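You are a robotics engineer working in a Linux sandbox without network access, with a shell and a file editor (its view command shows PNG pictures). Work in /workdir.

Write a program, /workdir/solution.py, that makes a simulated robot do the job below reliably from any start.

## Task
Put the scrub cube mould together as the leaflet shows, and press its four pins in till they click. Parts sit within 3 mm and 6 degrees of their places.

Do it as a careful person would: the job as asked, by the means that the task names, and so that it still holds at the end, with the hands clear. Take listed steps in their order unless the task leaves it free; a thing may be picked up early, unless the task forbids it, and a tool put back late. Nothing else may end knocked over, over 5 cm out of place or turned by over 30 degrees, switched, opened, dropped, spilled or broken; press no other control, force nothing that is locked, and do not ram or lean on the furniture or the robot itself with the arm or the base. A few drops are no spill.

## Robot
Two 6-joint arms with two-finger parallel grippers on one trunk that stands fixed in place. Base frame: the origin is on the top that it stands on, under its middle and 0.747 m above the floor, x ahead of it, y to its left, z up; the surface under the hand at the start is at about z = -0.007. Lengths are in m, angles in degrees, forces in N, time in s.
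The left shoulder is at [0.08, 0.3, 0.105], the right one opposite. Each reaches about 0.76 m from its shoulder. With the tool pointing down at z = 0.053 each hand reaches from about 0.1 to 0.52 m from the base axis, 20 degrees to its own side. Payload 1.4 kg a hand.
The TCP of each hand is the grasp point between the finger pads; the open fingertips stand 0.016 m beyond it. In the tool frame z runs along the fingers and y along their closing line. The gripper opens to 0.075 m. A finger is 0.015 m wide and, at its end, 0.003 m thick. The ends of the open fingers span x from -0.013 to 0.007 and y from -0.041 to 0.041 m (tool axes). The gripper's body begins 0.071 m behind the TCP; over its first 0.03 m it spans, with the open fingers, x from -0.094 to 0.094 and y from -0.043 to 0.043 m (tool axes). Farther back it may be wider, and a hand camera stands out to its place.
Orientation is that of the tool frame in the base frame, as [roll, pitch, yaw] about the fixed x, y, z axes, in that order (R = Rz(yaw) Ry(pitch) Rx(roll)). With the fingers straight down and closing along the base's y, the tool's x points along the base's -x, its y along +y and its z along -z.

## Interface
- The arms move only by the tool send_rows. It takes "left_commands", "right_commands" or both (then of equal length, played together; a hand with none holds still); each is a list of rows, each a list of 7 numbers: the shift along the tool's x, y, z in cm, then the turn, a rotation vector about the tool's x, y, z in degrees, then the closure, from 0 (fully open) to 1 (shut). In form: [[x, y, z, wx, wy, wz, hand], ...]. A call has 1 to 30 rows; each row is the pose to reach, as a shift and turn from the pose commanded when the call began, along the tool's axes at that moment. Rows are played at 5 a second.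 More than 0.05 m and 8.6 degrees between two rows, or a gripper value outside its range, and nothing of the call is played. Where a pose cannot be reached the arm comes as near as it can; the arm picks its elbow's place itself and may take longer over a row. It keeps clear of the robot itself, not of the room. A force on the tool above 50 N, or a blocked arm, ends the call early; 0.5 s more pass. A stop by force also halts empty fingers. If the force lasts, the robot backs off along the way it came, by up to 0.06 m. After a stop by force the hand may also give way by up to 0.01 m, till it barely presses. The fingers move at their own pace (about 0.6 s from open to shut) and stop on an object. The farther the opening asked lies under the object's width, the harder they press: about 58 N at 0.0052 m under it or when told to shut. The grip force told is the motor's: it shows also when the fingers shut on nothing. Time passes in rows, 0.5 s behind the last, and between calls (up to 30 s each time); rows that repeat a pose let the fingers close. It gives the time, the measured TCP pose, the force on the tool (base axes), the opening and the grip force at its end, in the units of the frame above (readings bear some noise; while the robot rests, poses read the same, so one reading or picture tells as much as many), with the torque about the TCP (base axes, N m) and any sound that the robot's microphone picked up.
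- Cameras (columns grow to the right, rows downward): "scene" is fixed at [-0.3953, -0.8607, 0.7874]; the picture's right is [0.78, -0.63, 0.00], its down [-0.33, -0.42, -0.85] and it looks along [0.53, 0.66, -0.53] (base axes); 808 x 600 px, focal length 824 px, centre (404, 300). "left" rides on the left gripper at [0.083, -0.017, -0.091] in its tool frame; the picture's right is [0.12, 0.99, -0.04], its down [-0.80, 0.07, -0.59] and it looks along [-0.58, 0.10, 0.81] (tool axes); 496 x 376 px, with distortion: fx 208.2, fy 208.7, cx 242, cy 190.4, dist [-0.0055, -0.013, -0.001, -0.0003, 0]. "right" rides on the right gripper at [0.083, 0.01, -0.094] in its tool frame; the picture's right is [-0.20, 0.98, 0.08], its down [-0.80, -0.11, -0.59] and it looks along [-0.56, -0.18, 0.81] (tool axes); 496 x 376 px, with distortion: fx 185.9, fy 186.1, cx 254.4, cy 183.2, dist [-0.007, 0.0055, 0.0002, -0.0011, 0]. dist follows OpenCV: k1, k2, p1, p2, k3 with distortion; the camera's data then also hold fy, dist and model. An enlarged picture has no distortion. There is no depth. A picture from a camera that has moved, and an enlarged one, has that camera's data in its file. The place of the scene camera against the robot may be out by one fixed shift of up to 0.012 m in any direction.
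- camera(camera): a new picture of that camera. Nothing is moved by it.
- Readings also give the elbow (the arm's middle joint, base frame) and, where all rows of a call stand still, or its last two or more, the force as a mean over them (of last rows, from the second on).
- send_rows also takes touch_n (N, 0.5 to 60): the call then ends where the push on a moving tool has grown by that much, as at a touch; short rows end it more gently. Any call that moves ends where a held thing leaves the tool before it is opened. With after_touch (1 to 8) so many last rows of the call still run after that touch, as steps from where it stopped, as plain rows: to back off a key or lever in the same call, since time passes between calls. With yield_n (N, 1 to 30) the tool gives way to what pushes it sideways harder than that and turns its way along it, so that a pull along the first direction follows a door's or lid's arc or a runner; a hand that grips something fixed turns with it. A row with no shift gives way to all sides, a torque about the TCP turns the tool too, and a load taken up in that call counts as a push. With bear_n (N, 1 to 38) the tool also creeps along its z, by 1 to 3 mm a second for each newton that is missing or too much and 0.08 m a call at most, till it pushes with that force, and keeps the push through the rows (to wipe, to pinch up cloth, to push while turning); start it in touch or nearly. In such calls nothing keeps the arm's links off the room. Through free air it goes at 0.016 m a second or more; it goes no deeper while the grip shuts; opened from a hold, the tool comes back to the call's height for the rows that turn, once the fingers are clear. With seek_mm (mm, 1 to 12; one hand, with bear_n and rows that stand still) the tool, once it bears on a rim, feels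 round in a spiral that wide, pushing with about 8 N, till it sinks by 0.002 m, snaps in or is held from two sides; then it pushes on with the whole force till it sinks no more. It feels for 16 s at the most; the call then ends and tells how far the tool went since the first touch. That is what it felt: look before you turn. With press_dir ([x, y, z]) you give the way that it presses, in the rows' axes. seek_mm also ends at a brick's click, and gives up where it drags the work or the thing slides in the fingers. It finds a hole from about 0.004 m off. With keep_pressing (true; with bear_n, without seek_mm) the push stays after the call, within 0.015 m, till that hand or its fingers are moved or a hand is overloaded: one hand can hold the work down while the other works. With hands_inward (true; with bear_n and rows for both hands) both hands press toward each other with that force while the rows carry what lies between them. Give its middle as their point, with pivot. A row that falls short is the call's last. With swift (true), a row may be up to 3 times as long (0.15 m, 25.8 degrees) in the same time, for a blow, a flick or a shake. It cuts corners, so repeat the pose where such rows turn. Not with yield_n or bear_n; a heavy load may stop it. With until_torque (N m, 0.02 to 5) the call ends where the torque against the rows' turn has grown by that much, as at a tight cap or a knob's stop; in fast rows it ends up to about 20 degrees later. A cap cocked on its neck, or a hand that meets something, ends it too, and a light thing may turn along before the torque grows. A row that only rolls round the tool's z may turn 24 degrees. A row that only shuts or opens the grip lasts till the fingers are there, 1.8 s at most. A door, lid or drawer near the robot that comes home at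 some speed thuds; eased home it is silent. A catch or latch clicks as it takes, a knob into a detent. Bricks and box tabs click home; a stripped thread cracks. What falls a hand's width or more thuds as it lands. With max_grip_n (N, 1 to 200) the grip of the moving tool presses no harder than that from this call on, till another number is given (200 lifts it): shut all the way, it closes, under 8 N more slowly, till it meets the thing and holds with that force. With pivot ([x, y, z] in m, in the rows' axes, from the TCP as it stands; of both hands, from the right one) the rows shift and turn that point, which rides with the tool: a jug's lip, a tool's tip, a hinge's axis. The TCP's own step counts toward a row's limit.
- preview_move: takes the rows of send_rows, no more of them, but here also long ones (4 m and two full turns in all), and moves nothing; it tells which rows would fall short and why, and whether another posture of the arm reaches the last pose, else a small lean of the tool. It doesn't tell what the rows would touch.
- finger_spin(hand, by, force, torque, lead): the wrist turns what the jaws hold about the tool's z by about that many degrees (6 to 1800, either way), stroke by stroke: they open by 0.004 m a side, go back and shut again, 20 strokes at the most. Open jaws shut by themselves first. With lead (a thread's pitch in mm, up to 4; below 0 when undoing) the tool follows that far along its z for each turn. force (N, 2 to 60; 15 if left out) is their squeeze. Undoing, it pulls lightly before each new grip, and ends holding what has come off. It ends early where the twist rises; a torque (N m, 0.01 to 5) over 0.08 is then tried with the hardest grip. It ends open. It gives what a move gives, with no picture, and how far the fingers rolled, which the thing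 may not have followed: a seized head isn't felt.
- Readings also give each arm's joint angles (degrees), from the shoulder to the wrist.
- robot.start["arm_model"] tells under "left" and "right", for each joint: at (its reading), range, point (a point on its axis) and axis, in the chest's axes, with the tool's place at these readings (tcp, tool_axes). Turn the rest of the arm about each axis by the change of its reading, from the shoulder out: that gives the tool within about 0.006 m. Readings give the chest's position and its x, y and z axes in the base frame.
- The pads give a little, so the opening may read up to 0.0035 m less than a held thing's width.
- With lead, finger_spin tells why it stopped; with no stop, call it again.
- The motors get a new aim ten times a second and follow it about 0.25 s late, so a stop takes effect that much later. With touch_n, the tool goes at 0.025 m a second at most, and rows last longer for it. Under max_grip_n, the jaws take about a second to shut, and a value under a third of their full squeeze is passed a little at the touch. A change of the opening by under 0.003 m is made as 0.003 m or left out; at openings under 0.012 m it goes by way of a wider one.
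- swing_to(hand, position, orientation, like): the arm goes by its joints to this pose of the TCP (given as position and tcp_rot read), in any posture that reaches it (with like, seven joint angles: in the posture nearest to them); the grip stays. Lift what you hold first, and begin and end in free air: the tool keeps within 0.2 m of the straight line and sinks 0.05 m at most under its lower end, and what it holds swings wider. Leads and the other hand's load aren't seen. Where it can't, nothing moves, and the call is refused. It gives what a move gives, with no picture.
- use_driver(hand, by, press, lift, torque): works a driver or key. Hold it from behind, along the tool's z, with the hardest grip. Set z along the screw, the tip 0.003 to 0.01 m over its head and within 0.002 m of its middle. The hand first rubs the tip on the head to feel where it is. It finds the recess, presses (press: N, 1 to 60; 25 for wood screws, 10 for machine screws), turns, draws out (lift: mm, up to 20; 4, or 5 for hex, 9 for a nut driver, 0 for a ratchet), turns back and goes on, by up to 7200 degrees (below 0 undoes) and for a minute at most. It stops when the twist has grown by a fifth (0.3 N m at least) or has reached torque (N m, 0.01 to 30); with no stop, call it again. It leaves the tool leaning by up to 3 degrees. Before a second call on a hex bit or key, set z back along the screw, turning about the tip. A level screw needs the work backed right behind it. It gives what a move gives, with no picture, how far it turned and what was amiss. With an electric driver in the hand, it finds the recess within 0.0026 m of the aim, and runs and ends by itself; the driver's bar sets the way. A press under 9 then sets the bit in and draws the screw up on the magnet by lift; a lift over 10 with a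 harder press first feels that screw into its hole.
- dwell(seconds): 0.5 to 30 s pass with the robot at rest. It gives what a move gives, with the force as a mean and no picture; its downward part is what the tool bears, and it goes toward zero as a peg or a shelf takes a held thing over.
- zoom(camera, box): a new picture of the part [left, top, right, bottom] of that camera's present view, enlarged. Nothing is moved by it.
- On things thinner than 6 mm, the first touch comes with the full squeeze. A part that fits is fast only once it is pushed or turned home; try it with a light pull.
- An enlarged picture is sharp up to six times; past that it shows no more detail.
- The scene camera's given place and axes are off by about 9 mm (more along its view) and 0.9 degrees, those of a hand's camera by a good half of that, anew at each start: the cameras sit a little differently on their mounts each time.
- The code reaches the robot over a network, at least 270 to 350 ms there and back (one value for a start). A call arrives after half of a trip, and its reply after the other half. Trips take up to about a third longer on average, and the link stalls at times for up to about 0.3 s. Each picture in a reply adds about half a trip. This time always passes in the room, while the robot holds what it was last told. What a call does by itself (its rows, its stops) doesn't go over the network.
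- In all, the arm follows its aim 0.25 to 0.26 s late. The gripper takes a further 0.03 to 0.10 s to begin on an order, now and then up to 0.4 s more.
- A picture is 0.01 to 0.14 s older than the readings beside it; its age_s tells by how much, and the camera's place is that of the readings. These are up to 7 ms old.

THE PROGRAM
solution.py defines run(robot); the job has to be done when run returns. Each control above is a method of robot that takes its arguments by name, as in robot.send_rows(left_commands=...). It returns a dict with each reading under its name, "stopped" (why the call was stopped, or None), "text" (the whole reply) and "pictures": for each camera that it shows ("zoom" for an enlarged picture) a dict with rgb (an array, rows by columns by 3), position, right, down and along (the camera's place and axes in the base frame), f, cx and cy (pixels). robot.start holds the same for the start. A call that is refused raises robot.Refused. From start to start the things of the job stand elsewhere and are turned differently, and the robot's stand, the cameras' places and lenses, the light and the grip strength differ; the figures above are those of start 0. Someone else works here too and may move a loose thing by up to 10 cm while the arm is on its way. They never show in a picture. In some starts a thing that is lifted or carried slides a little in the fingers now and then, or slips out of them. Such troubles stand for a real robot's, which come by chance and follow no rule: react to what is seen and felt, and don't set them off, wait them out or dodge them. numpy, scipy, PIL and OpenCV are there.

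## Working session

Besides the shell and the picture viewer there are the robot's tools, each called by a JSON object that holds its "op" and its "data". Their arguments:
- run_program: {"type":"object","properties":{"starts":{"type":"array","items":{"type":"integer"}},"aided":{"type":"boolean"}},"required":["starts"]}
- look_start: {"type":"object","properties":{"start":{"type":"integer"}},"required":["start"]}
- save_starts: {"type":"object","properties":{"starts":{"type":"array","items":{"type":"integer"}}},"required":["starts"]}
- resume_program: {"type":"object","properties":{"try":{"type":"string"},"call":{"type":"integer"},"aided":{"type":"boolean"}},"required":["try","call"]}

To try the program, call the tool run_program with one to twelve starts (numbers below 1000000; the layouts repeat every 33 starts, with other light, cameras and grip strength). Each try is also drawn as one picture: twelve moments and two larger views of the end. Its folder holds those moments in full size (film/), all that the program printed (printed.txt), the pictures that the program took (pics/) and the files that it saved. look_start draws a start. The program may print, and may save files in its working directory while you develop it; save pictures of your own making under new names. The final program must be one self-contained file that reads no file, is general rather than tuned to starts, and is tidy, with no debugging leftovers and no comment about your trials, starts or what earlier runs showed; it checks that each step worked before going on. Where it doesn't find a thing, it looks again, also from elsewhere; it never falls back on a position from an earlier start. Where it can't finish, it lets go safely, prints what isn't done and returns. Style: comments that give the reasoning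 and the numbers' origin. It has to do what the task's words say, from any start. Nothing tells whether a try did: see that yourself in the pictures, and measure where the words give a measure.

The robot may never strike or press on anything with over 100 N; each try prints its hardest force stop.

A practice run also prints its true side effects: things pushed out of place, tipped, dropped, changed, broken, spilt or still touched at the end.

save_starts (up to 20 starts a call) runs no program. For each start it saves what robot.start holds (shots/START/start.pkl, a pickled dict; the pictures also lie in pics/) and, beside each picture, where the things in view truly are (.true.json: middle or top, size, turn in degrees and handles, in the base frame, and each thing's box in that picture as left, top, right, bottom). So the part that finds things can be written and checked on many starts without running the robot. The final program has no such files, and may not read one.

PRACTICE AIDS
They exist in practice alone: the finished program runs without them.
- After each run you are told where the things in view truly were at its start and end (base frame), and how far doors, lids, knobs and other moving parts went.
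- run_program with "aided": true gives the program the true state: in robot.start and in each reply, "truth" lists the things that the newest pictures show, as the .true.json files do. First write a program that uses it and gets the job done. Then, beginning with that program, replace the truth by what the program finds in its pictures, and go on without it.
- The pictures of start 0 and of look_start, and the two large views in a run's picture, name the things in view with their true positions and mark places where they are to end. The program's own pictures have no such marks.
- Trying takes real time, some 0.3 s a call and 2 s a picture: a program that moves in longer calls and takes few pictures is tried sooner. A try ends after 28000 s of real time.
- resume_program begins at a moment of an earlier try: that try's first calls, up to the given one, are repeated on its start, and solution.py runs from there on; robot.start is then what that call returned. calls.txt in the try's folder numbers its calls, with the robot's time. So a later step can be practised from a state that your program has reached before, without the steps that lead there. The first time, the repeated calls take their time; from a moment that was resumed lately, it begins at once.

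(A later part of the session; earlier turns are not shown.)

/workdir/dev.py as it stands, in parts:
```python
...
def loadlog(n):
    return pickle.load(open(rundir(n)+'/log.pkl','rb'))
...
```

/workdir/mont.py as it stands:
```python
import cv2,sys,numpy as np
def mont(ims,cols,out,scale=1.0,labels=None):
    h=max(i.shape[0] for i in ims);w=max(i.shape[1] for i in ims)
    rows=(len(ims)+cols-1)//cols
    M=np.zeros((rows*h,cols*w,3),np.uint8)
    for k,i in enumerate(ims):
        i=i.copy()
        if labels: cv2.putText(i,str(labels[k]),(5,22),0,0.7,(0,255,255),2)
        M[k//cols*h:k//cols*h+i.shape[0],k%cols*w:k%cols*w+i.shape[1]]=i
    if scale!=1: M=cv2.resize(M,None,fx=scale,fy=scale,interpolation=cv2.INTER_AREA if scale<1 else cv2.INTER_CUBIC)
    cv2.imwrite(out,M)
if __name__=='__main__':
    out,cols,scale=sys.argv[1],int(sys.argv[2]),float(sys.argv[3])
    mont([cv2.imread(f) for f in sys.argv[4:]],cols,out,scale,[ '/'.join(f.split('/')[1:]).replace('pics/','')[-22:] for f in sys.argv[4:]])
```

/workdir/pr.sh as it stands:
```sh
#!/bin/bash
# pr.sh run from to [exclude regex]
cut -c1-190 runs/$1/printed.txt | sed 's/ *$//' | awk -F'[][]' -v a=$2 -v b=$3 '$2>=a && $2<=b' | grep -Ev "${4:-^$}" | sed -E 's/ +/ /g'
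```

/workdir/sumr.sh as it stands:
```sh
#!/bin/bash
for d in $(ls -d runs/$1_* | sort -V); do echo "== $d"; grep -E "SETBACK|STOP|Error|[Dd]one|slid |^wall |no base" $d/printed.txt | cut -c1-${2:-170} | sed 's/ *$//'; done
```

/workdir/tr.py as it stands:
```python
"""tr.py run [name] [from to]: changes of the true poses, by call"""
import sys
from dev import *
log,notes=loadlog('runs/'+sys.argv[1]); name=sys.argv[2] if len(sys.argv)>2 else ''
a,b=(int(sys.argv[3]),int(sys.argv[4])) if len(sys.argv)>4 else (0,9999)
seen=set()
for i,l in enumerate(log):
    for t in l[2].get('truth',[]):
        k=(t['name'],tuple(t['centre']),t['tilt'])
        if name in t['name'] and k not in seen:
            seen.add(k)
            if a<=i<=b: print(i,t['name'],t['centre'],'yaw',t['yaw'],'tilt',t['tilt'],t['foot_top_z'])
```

{"op": "run_program", "data": {"starts": [1,2,6,10,13,27,3,5,14,18], "aided": true}}

```text
start 1: the program ran to its end; ended at 1734 s after 771 calls; force stops 0; side effects: none; picture: runs/021_start1/film.png
truly, at the start (base frame, m): side wall middle [0.347, 0.263, 0.023], turned -96.0 degrees; side wall middle [0.387, 0.259, 0.023], turned 84.0 degrees; long divider middle [0.267, 0.272, 0.023], turned -96.0 degrees; long divider middle [0.307, 0.267, 0.023], turned -96.0 degrees; end wall middle [0.304, -0.226, 0.019], turned 79.0 degrees; end wall middle [0.348, -0.235, 0.018], turned 79.0 degrees; cross divider middle [0.185, -0.203, 0.018], turned 79.0 degrees; cross divider middle [0.224, -0.211, 0.018], turned 79.0 degrees; cross divider middle [0.264, -0.219, 0.018], turned -101.0 degrees; locking pin middle [0.209, 0.327, 0.013], turned -53.0 degrees; locking pin middle [0.176, 0.265, 0.005], turned -175.0 degrees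; locking pin middle [0.215, 0.207, 0.029], turned -96.0 degrees; mould side tray middle [0.304, 0.268, 0.011], turned -96.0 degrees; mould end tray middle [0.268, -0.219, 0.006], turned -101.0 degrees; card pack middle [0.582, -0.296, 0.012], turned -107.0 degrees; ribbon reel middle [0.6, -0.432, 0.01], turned -45.0 degrees
truly, at the end (base frame, m): side wall middle [0.294, 0.033, 0.026], turned -83.0 degrees; side wall middle [0.177, 0.019, 0.026], turned 97.0 degrees; long divider middle [0.217, 0.024, 0.026], turned 97.0 degrees; long divider middle [0.254, 0.029, 0.026], turned 97.0 degrees; end wall middle [0.226, 0.103, 0.031], turned 7.0 degrees; end wall middle [0.246, -0.05, 0.031], turned 7.0 degrees; cross divider middle [0.24, -0.011, 0.031], turned 7.0 degrees; cross divider middle [0.236, 0.026, 0.031], turned 7.0 degrees; cross divider middle [0.231, 0.063, 0.031], turned -173.0 degrees; locking pin middle [0.164, -0.061, 0.029], turned -24.0 degrees; locking pin middle [0.295, 0.349, 0.01], turned 111.0 degrees; locking pin middle [0.308, 0.114, 0.029], turned 144.0 degrees; mould side tray middle [0.31, 0.268, 0.011], turned -97.0 degrees; mould end tray middle [0.268, -0.219, 0.006], turned -101.0 degrees
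truly, parts that move: brown carton back bottom flap turns from 90 (shut) to 0 (open) degrees: 0 at the start, 0 to 0 on the way, 0 at the end

start 2: the program ran to its end; ended at 1077 s after 553 calls; force stops 0; side effects: none; picture: runs/021_start2/film.png
truly, at the start (base frame, m): side wall middle [0.343, 0.307, 0.024], turned -91.0 degrees; side wall middle [0.387, 0.307, 0.024], turned 89.0 degrees; long divider middle [0.255, 0.309, 0.024], turned -91.0 degrees; long divider middle [0.299, 0.308, 0.024], turned -91.0 degrees; end wall middle [0.322, -0.192, 0.019], turned 89.0 degrees; end wall middle [0.371, -0.193, 0.019], turned 89.0 degrees; cross divider middle [0.189, -0.19, 0.019], turned 89.0 degrees; cross divider middle [0.233, -0.19, 0.019], turned 89.0 degrees; cross divider middle [0.294, -0.195, 0.019], turned 87.0 degrees; locking pin middle [0.211, 0.517, 0.005], turned -90.0 degrees; locking pin middle [0.303, 0.533, 0.005], turned -92.0 degrees; locking pin middle [0.229, 0.285, 0.01], turned 171.0 degrees; locking pin middle [0.204, 0.233, 0.031], turned -91.0 degrees; mould side tray middle [0.296, 0.308, 0.01], turned -91.0 degrees; mould end tray middle [0.281, -0.191, 0.005], turned -91.0 degrees; ribbon reel middle [0.587, -0.379, 0.01], turned -66.0 degrees
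truly, at the end (base frame, m): side wall middle [0.215, 0.054, 0.027], turned -91.0 degrees; side wall middle [0.344, 0.052, 0.027], turned 89.0 degrees; long divider middle [0.3, 0.053, 0.027], turned 89.0 degrees; long divider middle [0.259, 0.054, 0.027], turned 89.0 degrees; end wall middle [0.279, -0.031, 0.032], turned -1.0 degrees; end wall middle [0.281, 0.138, 0.032], turned -1.0 degrees; cross divider middle [0.279, 0.012, 0.032], turned 179.0 degrees; cross divider middle [0.28, 0.053, 0.032], turned -1.0 degrees; cross divider middle [0.281, 0.094, 0.032], turned -1.0 degrees; locking pin middle [0.188, -0.03, 0.031], turned -23.0 degrees; locking pin middle [0.371, 0.137, 0.031], turned -155.0 degrees; locking pin middle [0.191, 0.14, 0.031], turned 156.0 degrees; locking pin middle [0.368, -0.033, 0.031], turned -104.0 degrees; mould side tray middle [0.296, 0.309, 0.01], turned -91.0 degrees; mould end tray middle [0.282, -0.191, 0.005], turned -91.0 degrees

start 6: the program ran to its end; ended at 1826 s after 685 calls; force stops 0; side effects: none; picture: runs/021_start6/film.png
truly, at the start (base frame, m): side wall middle [0.297, 0.242, 0.02], turned -85.0 degrees; side wall middle [0.337, 0.246, 0.02], turned 95.0 degrees; long divider middle [0.217, 0.235, 0.02], turned -85.0 degrees; long divider middle [0.257, 0.239, 0.02], turned -85.0 degrees; end wall middle [0.342, -0.276, 0.015], turned 95.0 degrees; end wall middle [0.387, -0.272, 0.015], turned 95.0 degrees; cross divider middle [0.221, -0.288, 0.015], turned 95.0 degrees; cross divider middle [0.261, -0.284, 0.015], turned 95.0 degrees; cross divider middle [0.301, -0.28, 0.015], turned 95.0 degrees; locking pin middle [0.194, 0.231, 0.007], turned 8.0 degrees; locking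 pin middle [0.138, 0.344, 0.006], turned 119.0 degrees; locking pin middle [0.135, 0.213, 0.006], turned -131.0 degrees; locking pin middle [0.178, 0.161, 0.026], turned -85.0 degrees; mould end tray middle [0.305, -0.28, 0.003], turned -85.0 degrees; mould side tray middle [0.254, 0.239, 0.007], turned -85.0 degrees; mailer bundle middle [0.572, 0.413, 0.017], turned -83.0 degrees
truly, at the end (base frame, m): side wall middle [0.206, -0.022, 0.023], turned 95.0 degrees; side wall middle [0.323, -0.011, 0.023], turned -85.0 degrees; long divider middle [0.246, -0.018, 0.023], turned -85.0 degrees; long divider middle [0.283, -0.015, 0.023], turned -85.0 degrees; end wall middle [0.258, 0.061, 0.027], turned 5.0 degrees; end wall middle [0.361, -0.206, 0.013], turned 76.0 degrees; cross divider middle [0.221, -0.288, 0.015], turned 96.0 degrees; cross divider middle [0.261, -0.284, 0.015], turned 96.0 degrees; cross divider middle [0.301, -0.28, 0.015], turned 96.0 degrees; locking pin middle [0.194, 0.231, 0.007], turned 9.0 degrees; locking pin middle [0.139, 0.344, 0.006], turned 119.0 degrees; locking pin middle [0.135, 0.213, 0.006], turned -131.0 degrees; locking pin middle [0.178, 0.161, 0.026], turned -85.0 degrees; mould side tray middle [0.254, 0.239, 0.007], turned -85.0 degrees; mould end tray middle [0.305, -0.28, 0.003], turned -84.0 degrees

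start 10: the program ran to its end; ended at 1007 s after 540 calls; force stops 0; side effects: none; picture: runs/021_start10/film.png
truly, at the start (base frame, m): side wall middle [0.356, 0.382, 0.019], turned -90.0 degrees; side wall middle [0.398, 0.382, 0.019], turned 90.0 degrees; long divider middle [0.271, 0.382, 0.019], turned -90.0 degrees; long divider middle [0.313, 0.382, 0.019], turned -90.0 degrees; end wall middle [0.355, -0.133, 0.014], turned 81.0 degrees; end wall middle [0.402, -0.141, 0.014], turned 81.0 degrees; cross divider middle [0.228, -0.112, 0.014], turned 81.0 degrees; cross divider middle [0.27, -0.119, 0.014], turned 81.0 degrees; cross divider middle [0.312, -0.126, 0.014], turned 81.0 degrees; locking pin middle [0.246, 0.403, 0.021], turned 70.0 degrees; locking pin middle [0.203, 0.365, 0.008], turned 0.0 degrees; locking pin middle [0.223, 0.308, 0.025], turned -90.0 degrees; mould side tray middle [0.31, 0.382, 0.005], turned -90.0 degrees; ribbon reel middle [0.591, -0.289, 0.005], turned -103.0 degrees; mould end tray middle [0.316, -0.126, 0.0], turned -99.0 degrees; mould base middle [0.298, 0.127, 0.0], turned -90.0 degrees
truly, at the end (base frame, m): side wall middle [0.236, 0.127, 0.022], turned 90.0 degrees; side wall middle [0.36, 0.127, 0.022], turned -90.0 degrees; long divider middle [0.278, 0.127, 0.022], turned -90.0 degrees; long divider middle [0.318, 0.127, 0.022], turned -90.0 degrees; end wall middle [0.298, 0.209, 0.027], turned 180.0 degrees; end wall middle [0.298, 0.045, 0.027], turned 0.0 degrees; cross divider middle [0.298, 0.087, 0.027], turned 0.0 degrees; cross divider middle [0.298, 0.127, 0.027], turned 180.0 degrees; cross divider middle [0.298, 0.166, 0.027], turned 180.0 degrees;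 locking pin middle [0.211, 0.045, 0.025], turned 166.0 degrees; locking pin middle [0.385, 0.045, 0.025], turned 122.0 degrees; locking pin middle [0.385, 0.209, 0.025], turned 138.0 degrees; locking pin middle [0.211, 0.21, 0.025], turned -36.0 degrees; mould side tray middle [0.311, 0.382, 0.005], turned -90.0 degrees

start 13: the program ran to its end; ended at 192 s after 75 calls; force stops 0; side effects: none; picture: runs/021_start13/film.png
truly, at the start (base frame, m): side wall middle [0.309, 0.258, 0.022], turned -84.0 degrees; side wall middle [0.349, 0.262, 0.022], turned 96.0 degrees; long divider middle [0.228, 0.25, 0.022], turned -84.0 degrees; long divider middle [0.269, 0.254, 0.022], turned -84.0 degrees; end wall middle [0.372, -0.291, 0.017], turned 88.0 degrees; end wall middle [0.417, -0.293, 0.017], turned 88.0 degrees; cross divider middle [0.25, -0.286, 0.017], turned 88.0 degrees; cross divider middle [0.308, -0.279, 0.017], turned -93.0 degrees; cross divider middle [0.331, -0.289, 0.017], turned 88.0 degrees; locking pin middle [0.17, 0.371, 0.004], turned 90.0 degrees; locking pin middle [0.224, 0.374, 0.004], turned 16.0 degrees; locking pin middle [0.137, 0.226, 0.004], turned -100.0 degrees; locking pin middle [0.191, 0.175, 0.028], turned -84.0 degrees; mould end tray middle [0.335, -0.289, 0.005], turned -92.0 degrees; mould side tray middle [0.266, 0.253, 0.009], turned -84.0 degrees; mailer bundle middle [0.564, 0.419, 0.019], turned -80.0 degrees
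truly, at the end (base frame, m): side wall middle [0.309, 0.258, 0.022], turned -84.0 degrees; side wall middle [0.349, 0.262, 0.022], turned 96.0 degrees; long divider middle [0.228, 0.25, 0.022], turned -84.0 degrees; long divider middle [0.269, 0.254, 0.022], turned -84.0 degrees; end wall middle [0.372, -0.291, 0.017], turned 88.0 degrees; end wall middle [0.417, -0.293, 0.017], turned 88.0 degrees; cross divider middle [0.25, -0.286, 0.017], turned 88.0 degrees; cross divider middle [0.308, -0.279, 0.017], turned -93.0 degrees; cross divider middle [0.331, -0.289, 0.017], turned 88.0 degrees; locking pin middle [0.224, 0.374, 0.004], turned 16.0 degrees; locking pin middle [0.191, 0.175, 0.028], turned -84.0 degrees; mould side tray middle [0.266, 0.253, 0.009], turned -84.0 degrees; mould end tray middle [0.335, -0.289, 0.005], turned -92.0 degrees

start 27: the program ran to its end; ended at 1174 s after 607 calls; force stops 0; side effects: none; picture: runs/021_start27/film.png
truly, at the start (base frame, m): side wall middle [0.359, 0.28, 0.029], turned -95.0 degrees; side wall middle [0.404, 0.276, 0.029], turned 85.0 degrees; long divider middle [0.269, 0.287, 0.029], turned -95.0 degrees; long divider middle [0.314, 0.283, 0.029], turned -95.0 degrees; end wall middle [0.296, -0.243, 0.024], turned 86.0 degrees; end wall middle [0.346, -0.246, 0.024], turned 86.0 degrees; cross divider middle [0.177, -0.239, 0.024], turned 87.0 degrees; cross divider middle [0.205, -0.237, 0.024], turned 86.0 degrees; cross divider middle [0.25, -0.24, 0.024], turned 86.0 degrees; locking pin middle [0.204, 0.365, 0.018], turned 8.0 degrees; locking pin middle [0.239, 0.322, 0.036], turned 178.0 degrees; locking pin middle [0.157, 0.288, 0.009], turned -180.0 degrees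; locking pin middle [0.212, 0.213, 0.036], turned -95.0 degrees; mould side tray middle [0.311, 0.284, 0.015], turned -95.0 degrees; mould end tray middle [0.254, -0.24, 0.01], turned -94.0 degrees; card pack middle [0.604, -0.294, 0.016], turned -102.0 degrees
truly, at the end (base frame, m): side wall middle [0.343, 0.025, 0.032], turned 85.0 degrees; side wall middle [0.211, 0.036, 0.032], turned -95.0 degrees; long divider middle [0.256, 0.032, 0.032], turned -95.0 degrees; long divider middle [0.298, 0.029, 0.032], turned 85.0 degrees; end wall middle [0.284, 0.117, 0.038], turned -5.0 degrees; end wall middle [0.27, -0.057, 0.038], turned -5.0 degrees; cross divider middle [0.281, 0.072, 0.038], turned -5.0 degrees; cross divider middle [0.274, -0.012, 0.038], turned -5.0 degrees; cross divider middle [0.277, 0.03, 0.038], turned -5.0 degrees; locking pin middle [0.192, 0.125, 0.036], turned 178.0 degrees; locking pin middle [0.376, 0.109, 0.036], turned -178.0 degrees; locking pin middle [0.178, -0.048, 0.036], turned 46.0 degrees; locking pin middle [0.361, -0.064, 0.036], turned -49.0 degrees; mould side tray middle [0.315, 0.283, 0.015], turned -95.0 degrees; mould end tray middle [0.254, -0.24, 0.01], turned -94.0 degrees

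start 3: the program ran to its end; ended at 1396 s after 684 calls; force stops 0; side effects: none; picture: runs/021_start3/film.png
truly, at the start (base frame, m): side wall middle [0.305, 0.277, 0.026], turned -84.0 degrees; side wall middle [0.35, 0.281, 0.026], turned 96.0 degrees; long divider middle [0.215, 0.268, 0.026], turned -84.0 degrees; long divider middle [0.26, 0.272, 0.026], turned -84.0 degrees; end wall middle [0.347, -0.229, 0.02], turned 97.0 degrees; end wall middle [0.397, -0.222, 0.02], turned 97.0 degrees; cross divider middle [0.211, -0.247, 0.02], turned 97.0 degrees; cross divider middle [0.256, -0.241, 0.02], turned 97.0 degrees; cross divider middle [0.301, -0.235, 0.02], turned 97.0 degrees; locking pin middle [0.173, 0.401, 0.005], turned 97.0 degrees; locking pin middle [0.209, 0.404, 0.009], turned 161.0 degrees; locking pin middle [0.129, 0.228, 0.01], turned -168.0 degrees; locking pin middle [0.172, 0.184, 0.033], turned -84.0 degrees; mould end tray middle [0.305, -0.234, 0.006], turned -83.0 degrees; mould side tray middle [0.257, 0.272, 0.011], turned -84.0 degrees; mailer bundle middle [0.556, 0.45, 0.017], turned -83.0 degrees
truly, at the end (base frame, m): side wall middle [0.337, 0.024, 0.029], turned 96.0 degrees; side wall middle [0.205, 0.01, 0.029], turned -84.0 degrees; long divider middle [0.25, 0.015, 0.029], turned -84.0 degrees; long divider middle [0.292, 0.019, 0.029], turned 96.0 degrees; end wall middle [0.28, -0.07, 0.034], turned -174.0 degrees; end wall middle [0.262, 0.104, 0.034], turned 6.0 degrees; cross divider middle [0.276, -0.025, 0.034], turned -174.0 degrees; cross divider middle [0.267, 0.059, 0.034], turned 6.0 degrees; cross divider middle [0.271, 0.017, 0.034], turned 6.0 degrees; locking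 pin middle [0.354, 0.114, 0.033], turned 166.0 degrees; locking pin middle [0.187, -0.08, 0.033], turned 3.0 degrees; locking pin middle [0.17, 0.095, 0.033], turned 164.0 degrees; locking pin middle [0.372, -0.061, 0.033], turned -91.0 degrees; mould side tray middle [0.257, 0.272, 0.011], turned -84.0 degrees; mould end tray middle [0.306, -0.234, 0.006], turned -82.0 degrees

start 5: the program ran to its end; ended at 1105 s after 542 calls; force stops 0; side effects: none; picture: runs/021_start5/film.png
truly, at the start (base frame, m): side wall middle [0.391, 0.342, 0.029], turned -96.0 degrees; side wall middle [0.436, 0.338, 0.029], turned 84.0 degrees; long divider middle [0.301, 0.352, 0.029], turned -96.0 degrees; long divider middle [0.346, 0.347, 0.029], turned -96.0 degrees; end wall middle [0.325, -0.222, 0.023], turned 89.0 degrees; end wall middle [0.375, -0.223, 0.023], turned 89.0 degrees; cross divider middle [0.172, -0.213, 0.023], turned 86.0 degrees; cross divider middle [0.219, -0.239, 0.023], turned 85.0 degrees; cross divider middle [0.278, -0.221, 0.023], turned 89.0 degrees; locking pin middle [0.283, 0.401, 0.014], turned 76.0 degrees; locking pin middle [0.268, 0.51, 0.008], turned 85.0 degrees; locking pin middle [0.175, 0.363, 0.009], turned -28.0 degrees; locking pin middle [0.243, 0.278, 0.035], turned -96.0 degrees; mould side tray middle [0.343, 0.347, 0.014], turned -96.0 degrees; mould end tray middle [0.283, -0.221, 0.009], turned -91.0 degrees; ribbon reel middle [0.57, -0.335, 0.014], turned -136.0 degrees
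truly, at the end (base frame, m): side wall middle [0.372, 0.088, 0.032], turned 84.0 degrees; side wall middle [0.239, 0.101, 0.032], turned 84.0 degrees; long divider middle [0.326, 0.093, 0.032], turned -96.0 degrees; long divider middle [0.284, 0.097, 0.032], turned 84.0 degrees; end wall middle [0.315, 0.182, 0.037], turned 175.0 degrees; end wall middle [0.297, 0.008, 0.037], turned -5.0 degrees; cross divider middle [0.309, 0.137, 0.037], turned 174.0 degrees; cross divider middle [0.305, 0.095, 0.037], turned -5.0 degrees; cross divider middle [0.301, 0.053, 0.037], turned -6.0 degrees; locking pin middle [0.204, 0.017, 0.037], turned 166.0 degrees; locking pin middle [0.407, 0.173, 0.036], turned 8.0 degrees; locking pin middle [0.222, 0.191, 0.035], turned -25.0 degrees; locking pin middle [0.389, -0.002, 0.035], turned -57.0 degrees; mould side tray middle [0.343, 0.347, 0.014], turned -96.0 degrees; mould end tray middle [0.283, -0.221, 0.009], turned -91.0 degrees

start 14: the program ran to its end; ended at 1067 s after 576 calls; force stops 1, the hardest at 50 N; side effects: none; picture: runs/021_start14/film.png
truly, at the start (base frame, m): side wall middle [0.341, 0.465, 0.028], turned -87.0 degrees; side wall middle [0.386, 0.468, 0.028], turned 93.0 degrees; long divider middle [0.252, 0.461, 0.028], turned -87.0 degrees; long divider middle [0.296, 0.463, 0.028], turned -87.0 degrees; end wall middle [0.336, -0.094, 0.023], turned 83.0 degrees; end wall middle [0.386, -0.1, 0.023], turned 83.0 degrees; cross divider middle [0.201, -0.078, 0.023], turned 83.0 degrees; cross divider middle [0.259, -0.074, 0.023], turned 86.0 degrees; cross divider middle [0.29, -0.089, 0.023], turned 83.0 degrees; locking pin middle [0.215, 0.563, 0.013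], turned -93.0 degrees; locking pin middle [0.16, 0.52, 0.013], turned -40.0 degrees; locking pin middle [0.158, 0.432, 0.008], turned 174.0 degrees; locking pin middle [0.205, 0.38, 0.035], turned -87.0 degrees; mould side tray middle [0.293, 0.463, 0.014], turned -87.0 degrees; mould end tray middle [0.294, -0.089, 0.008], turned -97.0 degrees; twine spool middle [0.684, -0.273, 0.041], turned -87.0 degrees
truly, at the end (base frame, m): side wall middle [0.362, 0.211, 0.031], turned 92.0 degrees; side wall middle [0.23, 0.206, 0.031], turned -88.0 degrees; long divider middle [0.317, 0.209, 0.031], turned 92.0 degrees; long divider middle [0.275, 0.208, 0.031], turned 92.0 degrees; end wall middle [0.292, 0.296, 0.036], turned -178.0 degrees; end wall middle [0.3, 0.122, 0.036], turned 2.0 degrees; cross divider middle [0.296, 0.209, 0.036], turned -177.0 degrees; cross divider middle [0.294, 0.25, 0.036], turned -177.0 degrees; cross divider middle [0.297, 0.167, 0.036], turned -177.0 degrees; locking pin middle [0.384, 0.299, 0.035], turned -162.0 degrees; locking pin middle [0.2, 0.292, 0.035], turned 80.0 degrees; locking pin middle [0.207, 0.118, 0.035], turned -176.0 degrees; locking pin middle [0.391, 0.125, 0.035], turned -76.0 degrees; mould side tray middle [0.294, 0.462, 0.014], turned -87.0 degrees; mould base middle [0.295, 0.209, 0.008], turned -88.0 degrees

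start 18: the program ran to its end; ended at 1199 s after 615 calls; force stops 0; side effects: none; picture: runs/021_start18/film.png
truly, at the start (base frame, m): side wall middle [0.329, 0.293, 0.019], turned -87.0 degrees; side wall middle [0.372, 0.295, 0.019], turned 93.0 degrees; long divider middle [0.243, 0.289, 0.019], turned -87.0 degrees; long divider middle [0.286, 0.291, 0.019], turned -87.0 degrees; end wall middle [0.348, -0.231, 0.014], turned 89.0 degrees; end wall middle [0.396, -0.231, 0.014], turned 89.0 degrees; cross divider middle [0.217, -0.229, 0.014], turned 89.0 degrees; cross divider middle [0.26, -0.229, 0.014], turned -108.0 degrees; cross divider middle [0.303, -0.23, 0.014], turned 89.0 degrees; locking pin middle [0.171, 0.391, 0.005], turned -84.0 degrees; locking pin middle [0.212, 0.411, 0.004], turned 136.0 degrees; locking pin middle [0.144, 0.269, 0.003], turned -174.0 degrees; locking pin middle [0.198, 0.212, 0.025], turned -87.0 degrees; mould end tray middle [0.307, -0.23, 0.0], turned -91.0 degrees; mould side tray middle [0.283, 0.291, 0.005], turned -87.0 degrees; card pack middle [0.618, -0.236, 0.006], turned -95.0 degrees
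truly, at the end (base frame, m): side wall middle [0.346, 0.039, 0.022], turned 93.0 degrees; side wall middle [0.219, 0.033, 0.022], turned -87.0 degrees; long divider middle [0.263, 0.035, 0.022], turned 93.0 degrees; long divider middle [0.303, 0.037, 0.022], turned 93.0 degrees; end wall middle [0.286, -0.047, 0.027], turned 3.0 degrees; end wall middle [0.279, 0.119, 0.027], turned 3.0 degrees; cross divider middle [0.282, 0.035, 0.027], turned 3.0 degrees; cross divider middle [0.285, -0.004, 0.027], turned -177.0 degrees; cross divider middle [0.281, 0.076, 0.027], turned 3.0 degrees; locking pin middle [0.19, 0.115, 0.025], turned 173.0 degrees; locking pin middle [0.198, -0.051, 0.025], turned 111.0 degrees; locking pin middle [0.367, 0.123, 0.025], turned 164.0 degrees; locking pin middle [0.374, -0.044, 0.025], turned 139.0 degrees; mould side tray middle [0.283, 0.291, 0.005], turned -87.0 degrees; mould end tray middle [0.308, -0.23, 0.0], turned -91.0 degrees
```

```bash
cd /workdir; ./sumr.sh 021 130 | sed -E 's/ +/ /g'; grep -A30 CRASH runs/021_start13/printed.txt | tail -14 | cut -c1-170 | grep -v '^ *[~^]*$'
```

```text
== runs/021_start1
[219] slid [-1.9 0.14 -0.8 0. 0.88 0.16] 0.78
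[227] slid [ 0.05 0.02 0.44 0.04 -1.37 0.11] 0.86
[491] SETBACK the pin isn't to be seen in its place
[584] SETBACK the fingers have met something beside the pin
[621] SETBACK the fingers have met something beside the pin
[660] SETBACK the fingers have met something beside the pin
[694] slid [-1.83 0.2 -2.96 0.01 6.17 1. ] 0.87
[709] SETBACK no clear way for the left arm
[725] STOP None ["left hand out of reach, approached as far as the arm can: row 2 (row 2: the arm would meet the robot's body; sho
[725] SETBACK the left arm was stopped: out of reach
[743] STOP None ["left hand out of reach, approached as far as the arm can: row 2 (row 2: the arm would meet the robot's body; sho
[743] SETBACK the left arm was stopped: out of reach
[761] STOP None ["left hand out of reach, approached as far as the arm can: row 2 (row 2: the arm would meet the robot's body; sho
[761] SETBACK the left arm was stopped: out of reach
Not done, as the left arm was stopped: out of reach. Not in place: 1 x pin.
wall 3867 cpu 359 calls 772
== runs/021_start2
[471] slid [ 2.39 0.2 -1.16 -0.02 -0.53 -0. ] 0.78
Done: the mould is together and its four pins are home.
wall 2155 cpu 138 calls 554
== runs/021_start3
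[399] SETBACK the pin hasn't gone home
[471] SETBACK the left arm doesn't reach
Done: the mould is together and its four pins are home.
wall 2740 cpu 186 calls 685
== runs/021_start5
[172] slid [-0.72 0.32 -0.4 -0.01 -0.27 0.35] 0.54
Done: the mould is together and its four pins are home.
wall 2108 cpu 137 calls 543
== runs/021_start6
[215] SETBACK the end wall can't be made out between the fingers
[216] STOP stopped in row 1 (right hand): the held thing left the tool; the commanded pose is now the measured one ["left joints a
[216] SETBACK the left arm was stopped: stopped in row 1 (right hand): the held thing left the tool; the commanded pose is now the
[267] STOP stopped in row 10 (right hand): the held thing left the tool; the commanded pose is now the measured one ["right joints
[267] SETBACK the right arm was stopped: stopped in row 10 (right hand): the held thing left the tool; the commanded pose is now t
[327] SETBACK no end wall is to be seen
[390] SETBACK no end wall is to be seen
[445] SETBACK no end wall is to be seen
[512] SETBACK no end wall is to be seen
[570] SETBACK no end wall is to be seen
[624] SETBACK no end wall is to be seen
[684] SETBACK no end wall is to be seen
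Not done, as no end wall is to be seen. Not in place: 1 x end wall, 3 x cross divider, 4 x pin.
wall 2546 cpu 172 calls 686
== runs/021_start10
[297] slid [-0.1 -0.15 -2.8 0.02 -1.69 -0.01] 0.83
[484] slid [-1.67 0.06 -2.3 -0.02 8.26 -0.26] 0.87
Done: the mould is together and its four pins are home.
wall 1920 cpu 91 calls 541
== runs/021_start13
Not done, as the left camera doesn't find the base. Not in place: 2 x side wall, 2 x long divider, 2 x end wall, 3 x cross divider
wall 249 cpu 13 calls 76
== runs/021_start14
[406] STOP stopped in row 2 (left hand): the force on the tool passed its limit at 50 N (the readings are from after the stop); th
[406] SETBACK the left arm was stopped: stopped in row 2 (left hand): the force on the tool passed its limit at 50 N (the readings
[501] SETBACK the fingers have met something beside the pin
Done: the mould is together and its four pins are home.
wall 2080 cpu 117 calls 577
== runs/021_start18
[119] slid [-0.64 -0.05 -1.13 0.03 -0.93 -0.3 ] 0.71
[121] slid [-2.86 0.27 1.82 0.07 -3.56 0.13] 0.70
[325] slid [ 0.03 0.05 -3.27 -0.19 -1.03 0.11] 0.81
Done: the mould is together and its four pins are home.
wall 2403 cpu 156 calls 616
== runs/021_start27
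[81] STOP stopped in row 7 (left hand): the held thing left the tool; the commanded pose is now the measured one ["left joints all
[81] SETBACK the left arm was stopped: stopped in row 7 (left hand): the held thing left the tool; the commanded pose is now the m
[188] slid [-3.65 0.36 0.62 0.1 -1.18 0.38] 0.55
[544] slid [-2.25 -0.22 0.56 0. 19.21 -0.13] 0.86
Done: the mould is together and its four pins are home.
wall 2499 cpu 131 calls 608
```

```bash
cd /workdir && ./pr.sh 021_start13 0 80 | cut -c1-150; echo; ./pr.sh 021_start6 200 268 'plate|steer' | cut -c1-150; python3 tr.py 021_start6 "end wall" 200 275 | cut -c1-150 | head -30
```

```text
[20] tips [-1.49 4.8 -2.87] 0.9895218096813989
[20] calib right [258.99 -2.46 7.53] -84.1 scale 0.9470 worst 4.8 [-0. 0.25 1.15 3.91 0.31 -4.29]
[43] tips [-8.35 3.09 11.02] 0.6455045354978729
[46] tips [-8.34 3.09 11.01] 0.6470968574946044
[49] tips [-8.34 3.09 11.01] 0.6470968574946044
[51] tips [-8.54 3.17 11.27] 0.673480738958828
[53] tips [-8.54 3.17 11.24] 0.6754654623166224
[55] tips [-8.46 3.12 11.02] 0.6739299889709032
[58] tips [-8.46 3.12 11.02] 0.6739299889709032
[60] tips [-8.54 3.16 11.23] 0.6727412952081036
[62] tips [-8.54 3.16 11.23] 0.6727412952081036
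[65] tips [-8.54 3.18 11.24] 0.6718313634056985
[67] tips [-8.54 3.18 11.24] 0.6718313634056985
[69] tips [-8.54 3.18 11.24] 0.6718313634056985
[71] tips [-8.54 3.18 11.24] 0.6718313634056985
[73] tips [-9.23 3.62 12.29] 0.580365555548269

[201] mould [-0.77 1.07 -0.26 -0.08 0.41 0.57] 0.85
[201] rises long divider [ 0.06 -0.42] 0.91
[206] MOVE end wall right -2.6 [ 340.47 -274.99 -2.68] lean 20 w 9 [0. 0.] [77.96 -0. 0. ]
[208] refit [-1.7 -0.01 -1.42 -0.05 -0.08 0.26] 0.67
[210] refit [ 0.23 0.76 -0.43 0.06 -0.03 0.07] 0.78
[212] straddle over 24 away 0.0 [ 1.5 0.23 -0.01] [ 0.3 -0.4 0.6]
[213] gripped 8.7 [ 0.48 0.37 -0.49 -0.09 -0.12 0.37]
[215] held [-0.91 0.55 3. -0.12 -0.13 0.17] 0.16
[215] SETBACK the end wall can't be made out between the fingers
[216] STOP stopped in row 1 (right hand): the held thing left the tool; the commanded pose is now the measured one ["left joints allow a turn about th
[216] SETBACK the left arm was stopped: stopped in row 1 (right hand): the held thing left the tool; the commanded pose is now the measured one
[222] find mould [ 1.08 0.77 1.19 -0.12 -0.19 0.01] [0.87 0.87 0.21 0.29 0.87 0.29]
[226] MOVE end wall right -2.6 [ 339.92 -273.35 -2.1 ] lean 20 w 9 [0. 0.] [-77.96 0. 0. ]
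[228] refit [-0.52 -1.08 -2.47 -0.07 -0.08 -0.14] 0.65
[230] refit [-0.36 0.29 0.19 -0.02 0.04 0.05] 0.75
[231] straddle over 24 away 0.0 [ 0.85 0.51 -3.43] [0. 1.1 0.1]
[232] gripped 8.8 [ 0.53 0.5 -3.7 -0.33 0.03 -0.28]
[234] held [-0.37 0.05 -0.62 0.05 -0.42 0.06] 0.86
[234] DELIVER -2.4
[237] held [ 0. 0.1 -0.59 -0.1 0.23 -0.04] 0.79
[237] mould [ 1.3 -0.68 -0.36 -0.25 0.02 0.05] 0.84
[239] held [-0. 0.1 -0.58 -0.09 0.27 -0.03] 0.78
[239] mould [-0.33 0.44 0.21 -0.02 0.06 -0.06] 0.81
[241] held [-0.03 0.08 -0.63 -0.09 0.23 -0.01] 0.79
[241] mould [-0.12 -0.05 -0.04 -0. -0. -0.01] 0.81
[243] held [ 0.03 0.09 -0.59 -0.08 0.31 -0.01] 0.79
[243] mould [ 1.09 0.64 -0.16 -0. 0.03 -0.12] 0.83
[245] held [ 0.04 0.08 -0.54 -0.07 0.35 -0. ] 0.78
[245] mould [-0.38 -0.31 0.1 0.01 -0.02 0.11] 0.82
[247] held [-0.11 0.06 -0.68 0.04 0.05 -0.05] 0.81
[247] mould [-0.23 -0.35 -0.28 -0.01 -0.12 -0.14] 0.75
[247] at [0.96 0.15 0.03 0.98 0.42 1.25] [1.7 3.2 7.2]
[255] mould [-0.97 -3.78 -2.59 0.46 0.01 -0.48] 0.86
[255] rises end wall [0.47 0.32] 0.87
[255] MOVE end wall right -2.6 [ 384.59 -268.51 -2.85] lean 20 w 9 [0. 0.] [77.96 -0. 0. ]
[260] refit [-1.01 -0.88 -0.18 0.11 -0.24 0.16] 0.82
[262] refit [ 0.27 -0.14 -2.45 -0.05 -0.02 -0.21] 0.88
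[263] straddle over 24 away 0.0 [-0.57 0.13 -3.24] [1.5 0.6 2.4]
[264] gripped 8.7 [-0.3 0.51 -3.59 -0.07 0.11 0.25]
[266] held [-0.9 -0.02 0.03 0.22 0.01 0.18] 0.79
[266] DELIVER -2.3
[267] STOP stopped in row 10 (right hand): the held thing left the tool; the commanded pose is now the measured one ["right joints allow a turn about 
[267] SETBACK the right arm was stopped: stopped in row 10 (right hand): the held thing left the tool; the commanded pose is now the measured one
213 end wall [0.343, -0.276, 0.015] yaw 96.0 tilt 1 [-0.002, 0.032]
214 end wall [0.342, -0.277, 0.026] yaw 96.0 tilt 3 [0.007, 0.044]
232 end wall [0.343, -0.276, 0.015] yaw 96.0 tilt 0 [-0.002, 0.032]
233 end wall [0.341, -0.276, 0.061] yaw 96.0 tilt 0 [0.044, 0.078]
235 end wall [0.257, 0.062, 0.072] yaw 5.0 tilt 1 [0.054, 0.09]
238 end wall [0.256, 0.061, 0.061] yaw 5.0 tilt 1 [0.042, 0.079]
240 end wall [0.256, 0.06, 0.061] yaw 5.0 tilt 1 [0.042, 0.079]
242 end wall [0.256, 0.062, 0.064] yaw 5.0 tilt 1 [0.046, 0.082]
244 end wall [0.257, 0.061, 0.065] yaw 5.0 tilt 1 [0.047, 0.083]
246 end wall [0.258, 0.061, 0.027] yaw 5.0 tilt 1 [0.01, 0.044]
249 end wall [0.258, 0.061, 0.027] yaw 5.0 tilt 0 [0.01, 0.044]
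264 end wall [0.387, -0.272, 0.016] yaw 96.0 tilt 1 [-0.002, 0.033]
265 end wall [0.387, -0.272, 0.06] yaw 95.0 tilt 1 [0.043, 0.077]
267 end wall [0.361, -0.206, 0.013] yaw 76.0 tilt 93 [-0.005, 0.031]
268 end wall [0.361, -0.206, 0.013] yaw 76.0 tilt 89 [-0.006, 0.033]
```

```bash
cd /workdir && grep -E "snap|rises pin" runs/021_start5/printed.txt | sed -E 's/ +/ /g'; python3 - <<'EOF'
from dev import *
import glob
for run in sorted(glob.glob('runs/021*')):
    log,notes=loadlog(run)
    for l in log[::-1]:
        T=[t for t in l[2].get('truth',[]) if t['name']=='locking pin']; E=[t for t in l[2].get('truth',[]) if t['name']=='end wall']
        if len(T)==4 and E:
            print(run,[(round((t['foot_top_z'][1]-E[0]['foot_top_z'][0])*1000,1),t['tilt']) for t in T],round(T[0]['size'][2]*1000,1)); break
print(T[0])
EOF
```

```text
[351] push 12 [-0.36 0.23 -9.62] [ 0.8 -1.1 11.1] snap
[358] rises pin [-10.09] 0.92
[404] push 16 [-0.59 -0.69 -9.93] [ 0.8 -1. 13.5] snap
[408] rises pin [-10.41] 0.88
[471] push 20 [ 0.29 -1.03 -9.39] [ 2.6 0.2 18.7] snap
[475] rises pin [-9.24] 0.94
[536] push 12 [ 0.49 -0.8 -7.71] [ 0.5 -0.1 7.1] snap
[540] rises pin [-8.34] 0.90
runs/021_start1 [(39.0, 0), (92.0, 2), (39.0, 1), (39.0, 0)] 48.0
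runs/021_start10 [(41.0, 0), (41.0, 0), (11.0, 90), (42.0, 0)] 50.0
runs/021_start13 [(16.0, 90), (13.0, 90), (13.0, 90), (52.0, 0)] 48.0
runs/021_start14 [(44.0, 0), (44.0, 0), (44.0, 0), (44.0, 0)] 53.0
runs/021_start18 [(42.0, 0), (42.0, 0), (42.0, 0), (42.0, 0)] 51.0
runs/021_start2 [(43.0, 0), (43.0, 0), (43.0, 0), (43.0, 0)] 52.0
runs/021_start27 [(44.0, 1), (44.0, 0), (44.0, 0), (44.0, 0)] 53.0
runs/021_start3 [(45.0, 0), (45.0, 0), (46.0, 2), (45.0, 0)] 54.0
runs/021_start5 [(46.0, 1), (44.0, 0), (44.0, 0), (44.0, 0)] 54.0
runs/021_start6 [(5.0, 90), (11.0, 102), (10.0, 100), (40.0, 0)] 48.0
{'name': 'locking pin', 'centre': [0.194, 0.231, 0.007], 'size': [0.017, 0.017, 0.048], 'yaw': 9.0, 'tilt': 90, 'foot_top_z': [-0.002, 0.015]}
```

```bash
cd /workdir && ./pr.sh 021_start14 385 412 'plate|steer|mould|held' | cut -c1-120; echo; ./pr.sh 021_start3 375 472 'plate|steer|mould|held|refit' | cut -c1-120
```

```text
[388] at [-0.76 0.17 5.3 ] [-2. -2.2 9.5]
[400] push 4 [ 0.8 0.16 -2.73] [2.2 2.2 7. ] None
[401] push 8 [ 1.09 0.39 -2.5 ] [0.7 0.3 7.3] None
[402] push 12 [ 0.83 0.16 -2.35] [ 2.2 -0.4 13.3] None
[403] push 16 [-0.44 -1.08 -2.51] [ 0.9 -0.5 14.1] None
[404] push 20 [-0.72 1.17 -2.71] [-0.3 -1. 18.6] None
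[405] push 24 [-2.35 0.59 -4.17] [ 0.3 0.6 21.3] None
[406] STOP stopped in row 2 (left hand): the force on the tool passed its limit at 50 N (the readings are from after the
[406] SETBACK the left arm was stopped: stopped in row 2 (left hand): the force on the tool passed its limit at 50 N (th

[391] push 4 [4.29 1.47 3.62] [-2.7 -1. 4.5] None
[392] push 8 [ 2.98 -1.54 4.71] [1.6 1. 7.7] None
[393] push 12 [-1.43 -0.43 0. ] [ 0.3 -0.3 7.5] None
[394] push 16 [ 3.28 4.47 -0.17] [ 0.6 0.8 13.7] None
[395] push 20 [ 6.14 3.77 -0.02] [ 2.4 3.8 17.1] None
[399] rises pin [-2.6] 0.89
[399] SETBACK the pin hasn't gone home
[417] push 4 [ 1.01 1.38 -4.3 ] [-0.6 -0.1 4.1] None
[418] push 8 [ 1.6 0.7 -3.07] [1. 0.1 8.3] None
[419] push 12 [ 2.02 0.56 -2.41] [-0.7 0. 11.1] None
[420] push 16 [ 2.44 1.02 -1.21] [ 0.3 1.4 14.9] None
[421] push 20 [ 2.99 2.21 -0.82] [ 1.4 0.5 18.2] None
[422] push 24 [ 1.01 0.94 -5.03] [ 0.4 1. 18.5] snap
[426] rises pin [-8.98] 0.90
[436] pin [188.42 406.35 -2.21] [ 0.99 0.13 -0.02] [0.57 0.78] [0.57 1.02] miss 2.2
[436] pin [219.37 417.83 -4.47] [ 0.44 0.89 -0.07] [0.5 0.44] [0.56 0.44] miss 1.4
[436] pin [203.57 415.11 -4.47] [ 0.42 0.52 -0.75] [0.31 0.29] [-0.02 0.02] miss 1.2
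[436] pin [206.82 417.06 -4.47] [ 0.25 0.35 -0.9 ] [0.23 0.24] [-0.03 0.03] miss 2.8
[436] pin [217.43 421.02 -4.47] [0.79 0.6 0.12] [0.31 0.29] [0.31 0.29] miss 1.3
[436] pin [213.57 413.3 -3.18] [ 0.84 0.53 -0.1 ] [0.25 0.19] [0.25 0.19] miss 0.6
[436] pin [206.03 410.84 -4.47] [ 0.98 -0.02 -0.19] [0.21 0.18] [0.21 0.18] miss 0.5
[442] pin [127.66 228.9 -0.5 ] [-0.98 -0.06 -0.2 ] [0.54 0.75] [0.54 0.88] miss 0.6
[449] pin [187.3 405.5 -4.23] [0.99 0.13 0.01] [0.62 0.91] [0.62 0.91] miss 0.8
[449] pin [215.9 411.58 -0.78] [ 0.44 0.89 -0.14] [0.43 0.34] [0.43 0.34] miss 1.0
[449] pin [215.94 411.61 -0.79] [ 0.44 0.89 -0.15] [0.43 0.34] [0.43 0.34] miss 1.0
[449] pin [216.72 418.59 -4.47] [0.69 0.72 0.08] [0.33 0.27] [0.33 0.27] miss 0.6
[449] pin [201.99 410.06 2.58] [-0.62 0.02 -0.78] [0.29 0.25] [-0.01 0.01] miss 0.0
[449] pin [218.7 411.84 -4.47] [ 0.85 0.5 -0.18] [0.26 0.19] [0.26 0.19] miss 0.9
[449] pin [209.85 414.64 5.76] [-0.86 0.5 0.09] [0.29 0.22] [0.29 0.22] miss 0.8
[449] pin [217.95 418.97 -4.47] [0.45 0.89 0.03] [0.51 0.36] [0.58 0.36] miss 2.3
[449] MOVE pin left -10.2 [217.95 418.97 -4.47] lean 54 w 19 [0. 0.] [ 89.16 -94.51 38.06]
[455] straddle over 23 away 0.0 [-0.77 0.69 5.31] [-1.7 -2.3 4.4]
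[459] straddle over 23 away 0.0 [0.55 0.62 5.12] [-0.1 0.7 4.5]
[464] straddle over 23 away 0.0 [-0.03 1.39 5.15] [0.4 1. 4.4]
[468] straddle over 23 away 0.0 [-0.31 -0.39 4.32] [0.6 0.9 4.3]
[471] gripped 17.9 [ 0.68 -1.09 3.97 0.39 0.35 0.22]
[471] SETBACK the left arm doesn't reach
```

```bash
cd /workdir && ./pr.sh 021_start1 410 726 'plate|steer|] mould|held|refit' | cut -c1-125; python3 tr.py 021_start1 "mould base" | cut -c1-100 | tail
```

```text
[416] push 4 [-0.96 -1.93 -0.78] [0.9 1. 6. ] None
[417] push 8 [-0.17 -1.1 -2.81] [ 0. -2.4 4.4] None
[418] push 12 [-0.68 -0.84 -3.16] [-1. -0.9 11.1] None
[419] push 16 [-0.04 -1.17 -4.16] [-0.9 -1.7 13.4] None
[420] push 20 [-0.11 -0.55 -4.91] [ 0.1 0.4 19.1] None
[421] push 24 [ 0.57 -0.89 -8.68] [-0.3 -1.1 20.6] snap
[425] rises pin [-8.09] 0.82
[425] MOVE pin left -13.2 [176.71 257.06 -0.17] lean 90 w 8 [0. 0.] [-432.83 38.42 -8.18]
[433] straddle over 14 away 0.0 [ 0.91 -0.71 -0.25] [0. 1.1 3.5]
[434] gripped 6.4 [ 0.92 -0.42 -0.24 -0.18 -0.01 0.2 ]
[436] DELIVER -inf
[436] LAY -5.8 [343.96 442.76 1.53] [-0.4 0.91 0. ]
[441] laid [ 0.14 -0.09 -0.42] [0.8 0.7 3.5]
[444] MOVE pin left -6.8 [343.96 442.76 1.53] lean 58 w 17 [0. 0.] [-78.24 82.93 33.4 ]
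[451] straddle over 22 away 0.0 [-1.31 1.35 3.93] [-0.4 -0.3 4.1]
[454] gripped 16.0 [-2.24 -0.28 3.13 -0.02 0.2 -0.14]
[456] DELIVER -2.1
[472] at [ 0.84 -0.62 3.89] [-0.9 1. 5.6]
[486] push 4 [ 3.57 -5.66 2.69] [ 4.6 -4.3 6.6] None
[487] push 8 [-4.98 5.32 -0.96] [ 1. -0.8 5.7] None
[491] rises pin [5.27] 0.33
[491] SETBACK the pin isn't to be seen in its place
[495] find mould [ 4.49 -1.11 3.06 -0.94 -0.62 -0.1 ] [0.85 0.1 0.1 0.07 0.3 0.42 0.85]
[502] pin [209.79 339. 10.16] [-0.03 0.99 0.13] [0.81 0.63] [1.04 0.64] miss 0.1
[506] pin [355.75 84.33 39.92] [-0.11 0.13 0.98] [0.82 0.56] [ 0.02 -0.02] miss 0.5
[506] MOVE pin left -5.9 [355.75 84.33 39.92] lean 10 w 17 [0. 0.] [-78.24 82.93 33.4 ]
[512] straddle over 23 away 0.0 [-0.3 -0.48 0.06] [ 0.9 -1.3 0.8]
[513] gripped 15.8 [-0.86 -0.9 -0.63 -0.42 -0.63 2.68]
[515] DELIVER -0.0
[540] at [-0.17 -0.52 2.05] [ 2. -0.6 -1.4]
[558] push 4 [1.22 0.61 3.24] [-0.9 1. 7.4] None
[559] push 8 [ 0.74 -0.37 3.87] [-2.1 0.9 7.7] None
[560] push 12 [ 2.5 1.61 -1.1 ] [-0.6 1.6 10.3] None
[561] push 16 [ 3.09 3.24 -2.02] [ 2.6 0.9 17.3] None
[562] push 20 [ 4.6 4.02 -5.61] [ 4.8 0. 18.2] snap
[566] rises pin [-9.36] 0.87
[566] MOVE pin left -40.3 [209.79 339. 10.16] lean 75 w 8 [-3. 0.] [-310.07 130.21 -3.12]
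[571] straddle over 18 away -0.3 [ 1.14 0.54 15.56] [-9.3 -0.9 21.4]
[575] straddle over 18 away -0.3 [ 3.22 -0.28 15.78] [-8. -2.6 21.2]
[580] straddle over 18 away -0.3 [ 2.77 0.57 15.92] [-6.8 -1.5 21.4]
[584] straddle over 18 away -0.3 [ 1.88 -0.94 15.13] [-7. 0.6 19.2]
[584] SETBACK the fingers have met something beside the pin
[590] find mould [-1.59 0.11 -0.8 -0.25 0.23 -0.21] [0.84 0.84 0.29 0.1 0.84 0.44 0.31]
[597] pin [209.61 337.07 10.24] [-0.01 0.99 0.11] [0.9 0.65] [1.08 0.68] miss 0.3
[597] MOVE pin left -40.6 [209.61 337.07 10.24] lean 110 w 8 [3. 0.] [-374.5 200.04 -4.45]
[604] straddle over 17 away 0.7 [ 0.66 -0.12 17.06] [-8.2 -1.5 23.7]
[608] straddle over 17 away 0.7 [ 0.78 0.36 16.68] [-7.9 -3.5 22.9]
[613] straddle over 17 away 0.7 [ 0.85 -0.67 15.84] [-6.6 -2.6 23.1]
[621] straddle over 17 away 0.7 [-1.15 0.93 6.52] [-9.5 -0.7 18. ]
[621] SETBACK the fingers have met something beside the pin
[626] find mould [ 0.7 -0.09 0.23 -0.12 -0.09 0.03] [0.85 0.85 0.28 0.1 0.85 0.44 0.34]
[633] pin [213.63 338.03 9.51] [ 0.12 0.99 -0.05] [0.82 0.6 ] [1.01 0.63] miss 0.3
[633] MOVE pin left -49.9 [213.63 338.03 9.51] lean 120 w 8 [-3. 0.] [-392.56 121.84 -4.45]
[643] straddle over 17 away 0.0 [-1.42 0.8 15.26] [-12.6 -10.6 23.7]
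[650] straddle over 17 away 0.0 [ 0.52 -1.08 15.8 ] [-13.5 -12.2 25.9]
[656] straddle over 17 away 0.0 [ 0.63 -0.41 16.12] [-13.7 -13.2 26. ]
[660] straddle over 17 away 0.0 [ 0.44 0.51 15.77] [-9.9 -9.2 21.6]
[660] SETBACK the fingers have met something beside the pin
[666] find mould [ 0.57 1.07 -0.26 0.09 0.16 0.23] [0.85 0.84 0.29 0.1 0.84 0.43 0.3 ]
[673] pin [214.64 338.46 9.01] [ 0.13 0.99 -0.02] [0.85 0.56] [1.03 0.6 ] miss 0.1
[673] MOVE pin left -56.8 [214.64 338.46 9.01] lean 90 w 8 [-3. 0.] [-308.75 90.13 -0.6 ]
[679] straddle over 15 away -0.4 [ 0.9 -0.78 14.37] [-1.9 -1.1 20.7]
[683] straddle over 15 away -0.4 [ 1.14 -1. 14.61] [-5.5 -1.7 21. ]
[690] straddle over 15 away -0.4 [-1.55 -0.57 -2.3 ] [-2.3 2.4 5.2]
[692] gripped 6.5 [-0.77 0.68 -0.91 0.21 0.41 0.16]
[694] slid [-1.83 0.2 -2.96 0.01 6.17 1. ] 0.87
[694] DELIVER -inf
[694] LAY -9.8 [290.16 344.19 6.22] [-0.91 -0.4 0. ]
[698] laid [ 0.24 -0.15 0.64] [1.3 1.1 7.9]
[701] MOVE pin left -6.9 [290.16 344.19 6.22] lean 62 w 17 [0. 0.] [-78.24 -82.93 33.4 ]
[706] straddle over 21 away 0.0 [-0.76 0.84 1.09] [-1.8 -0.4 4. ]
[707] gripped 15.6 [-0.51 0.51 1.11 0.44 -0.14 0.05]
[709] DELIVER -0.7
[709] SETBACK no clear way for the left arm
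[716] find mould [-0.8 0.61 -2.02 0.8 -0.03 0.04] [0.81 0.81 0.16 0.1 0.47 0.36 0.8 ]
[717] DELIVER -1.3
[725] STOP None ["left hand out of reach, approached as far as the arm can: row 2 (row 2: the arm would meet the robot's body
[725] SETBACK the left arm was stopped: out of reach
4 mould base [0.265, 0.015, 0.005] yaw -96.0 tilt 0 [-0.003, 0.014]Traceback (most recent call last):
  File "/workdir/tr.py", line 9, in <module>
    k=(t['name'],tuple(t['centre']),t['tilt'])
                                    ~^^^^^^^^
KeyError: 'tilt'
```

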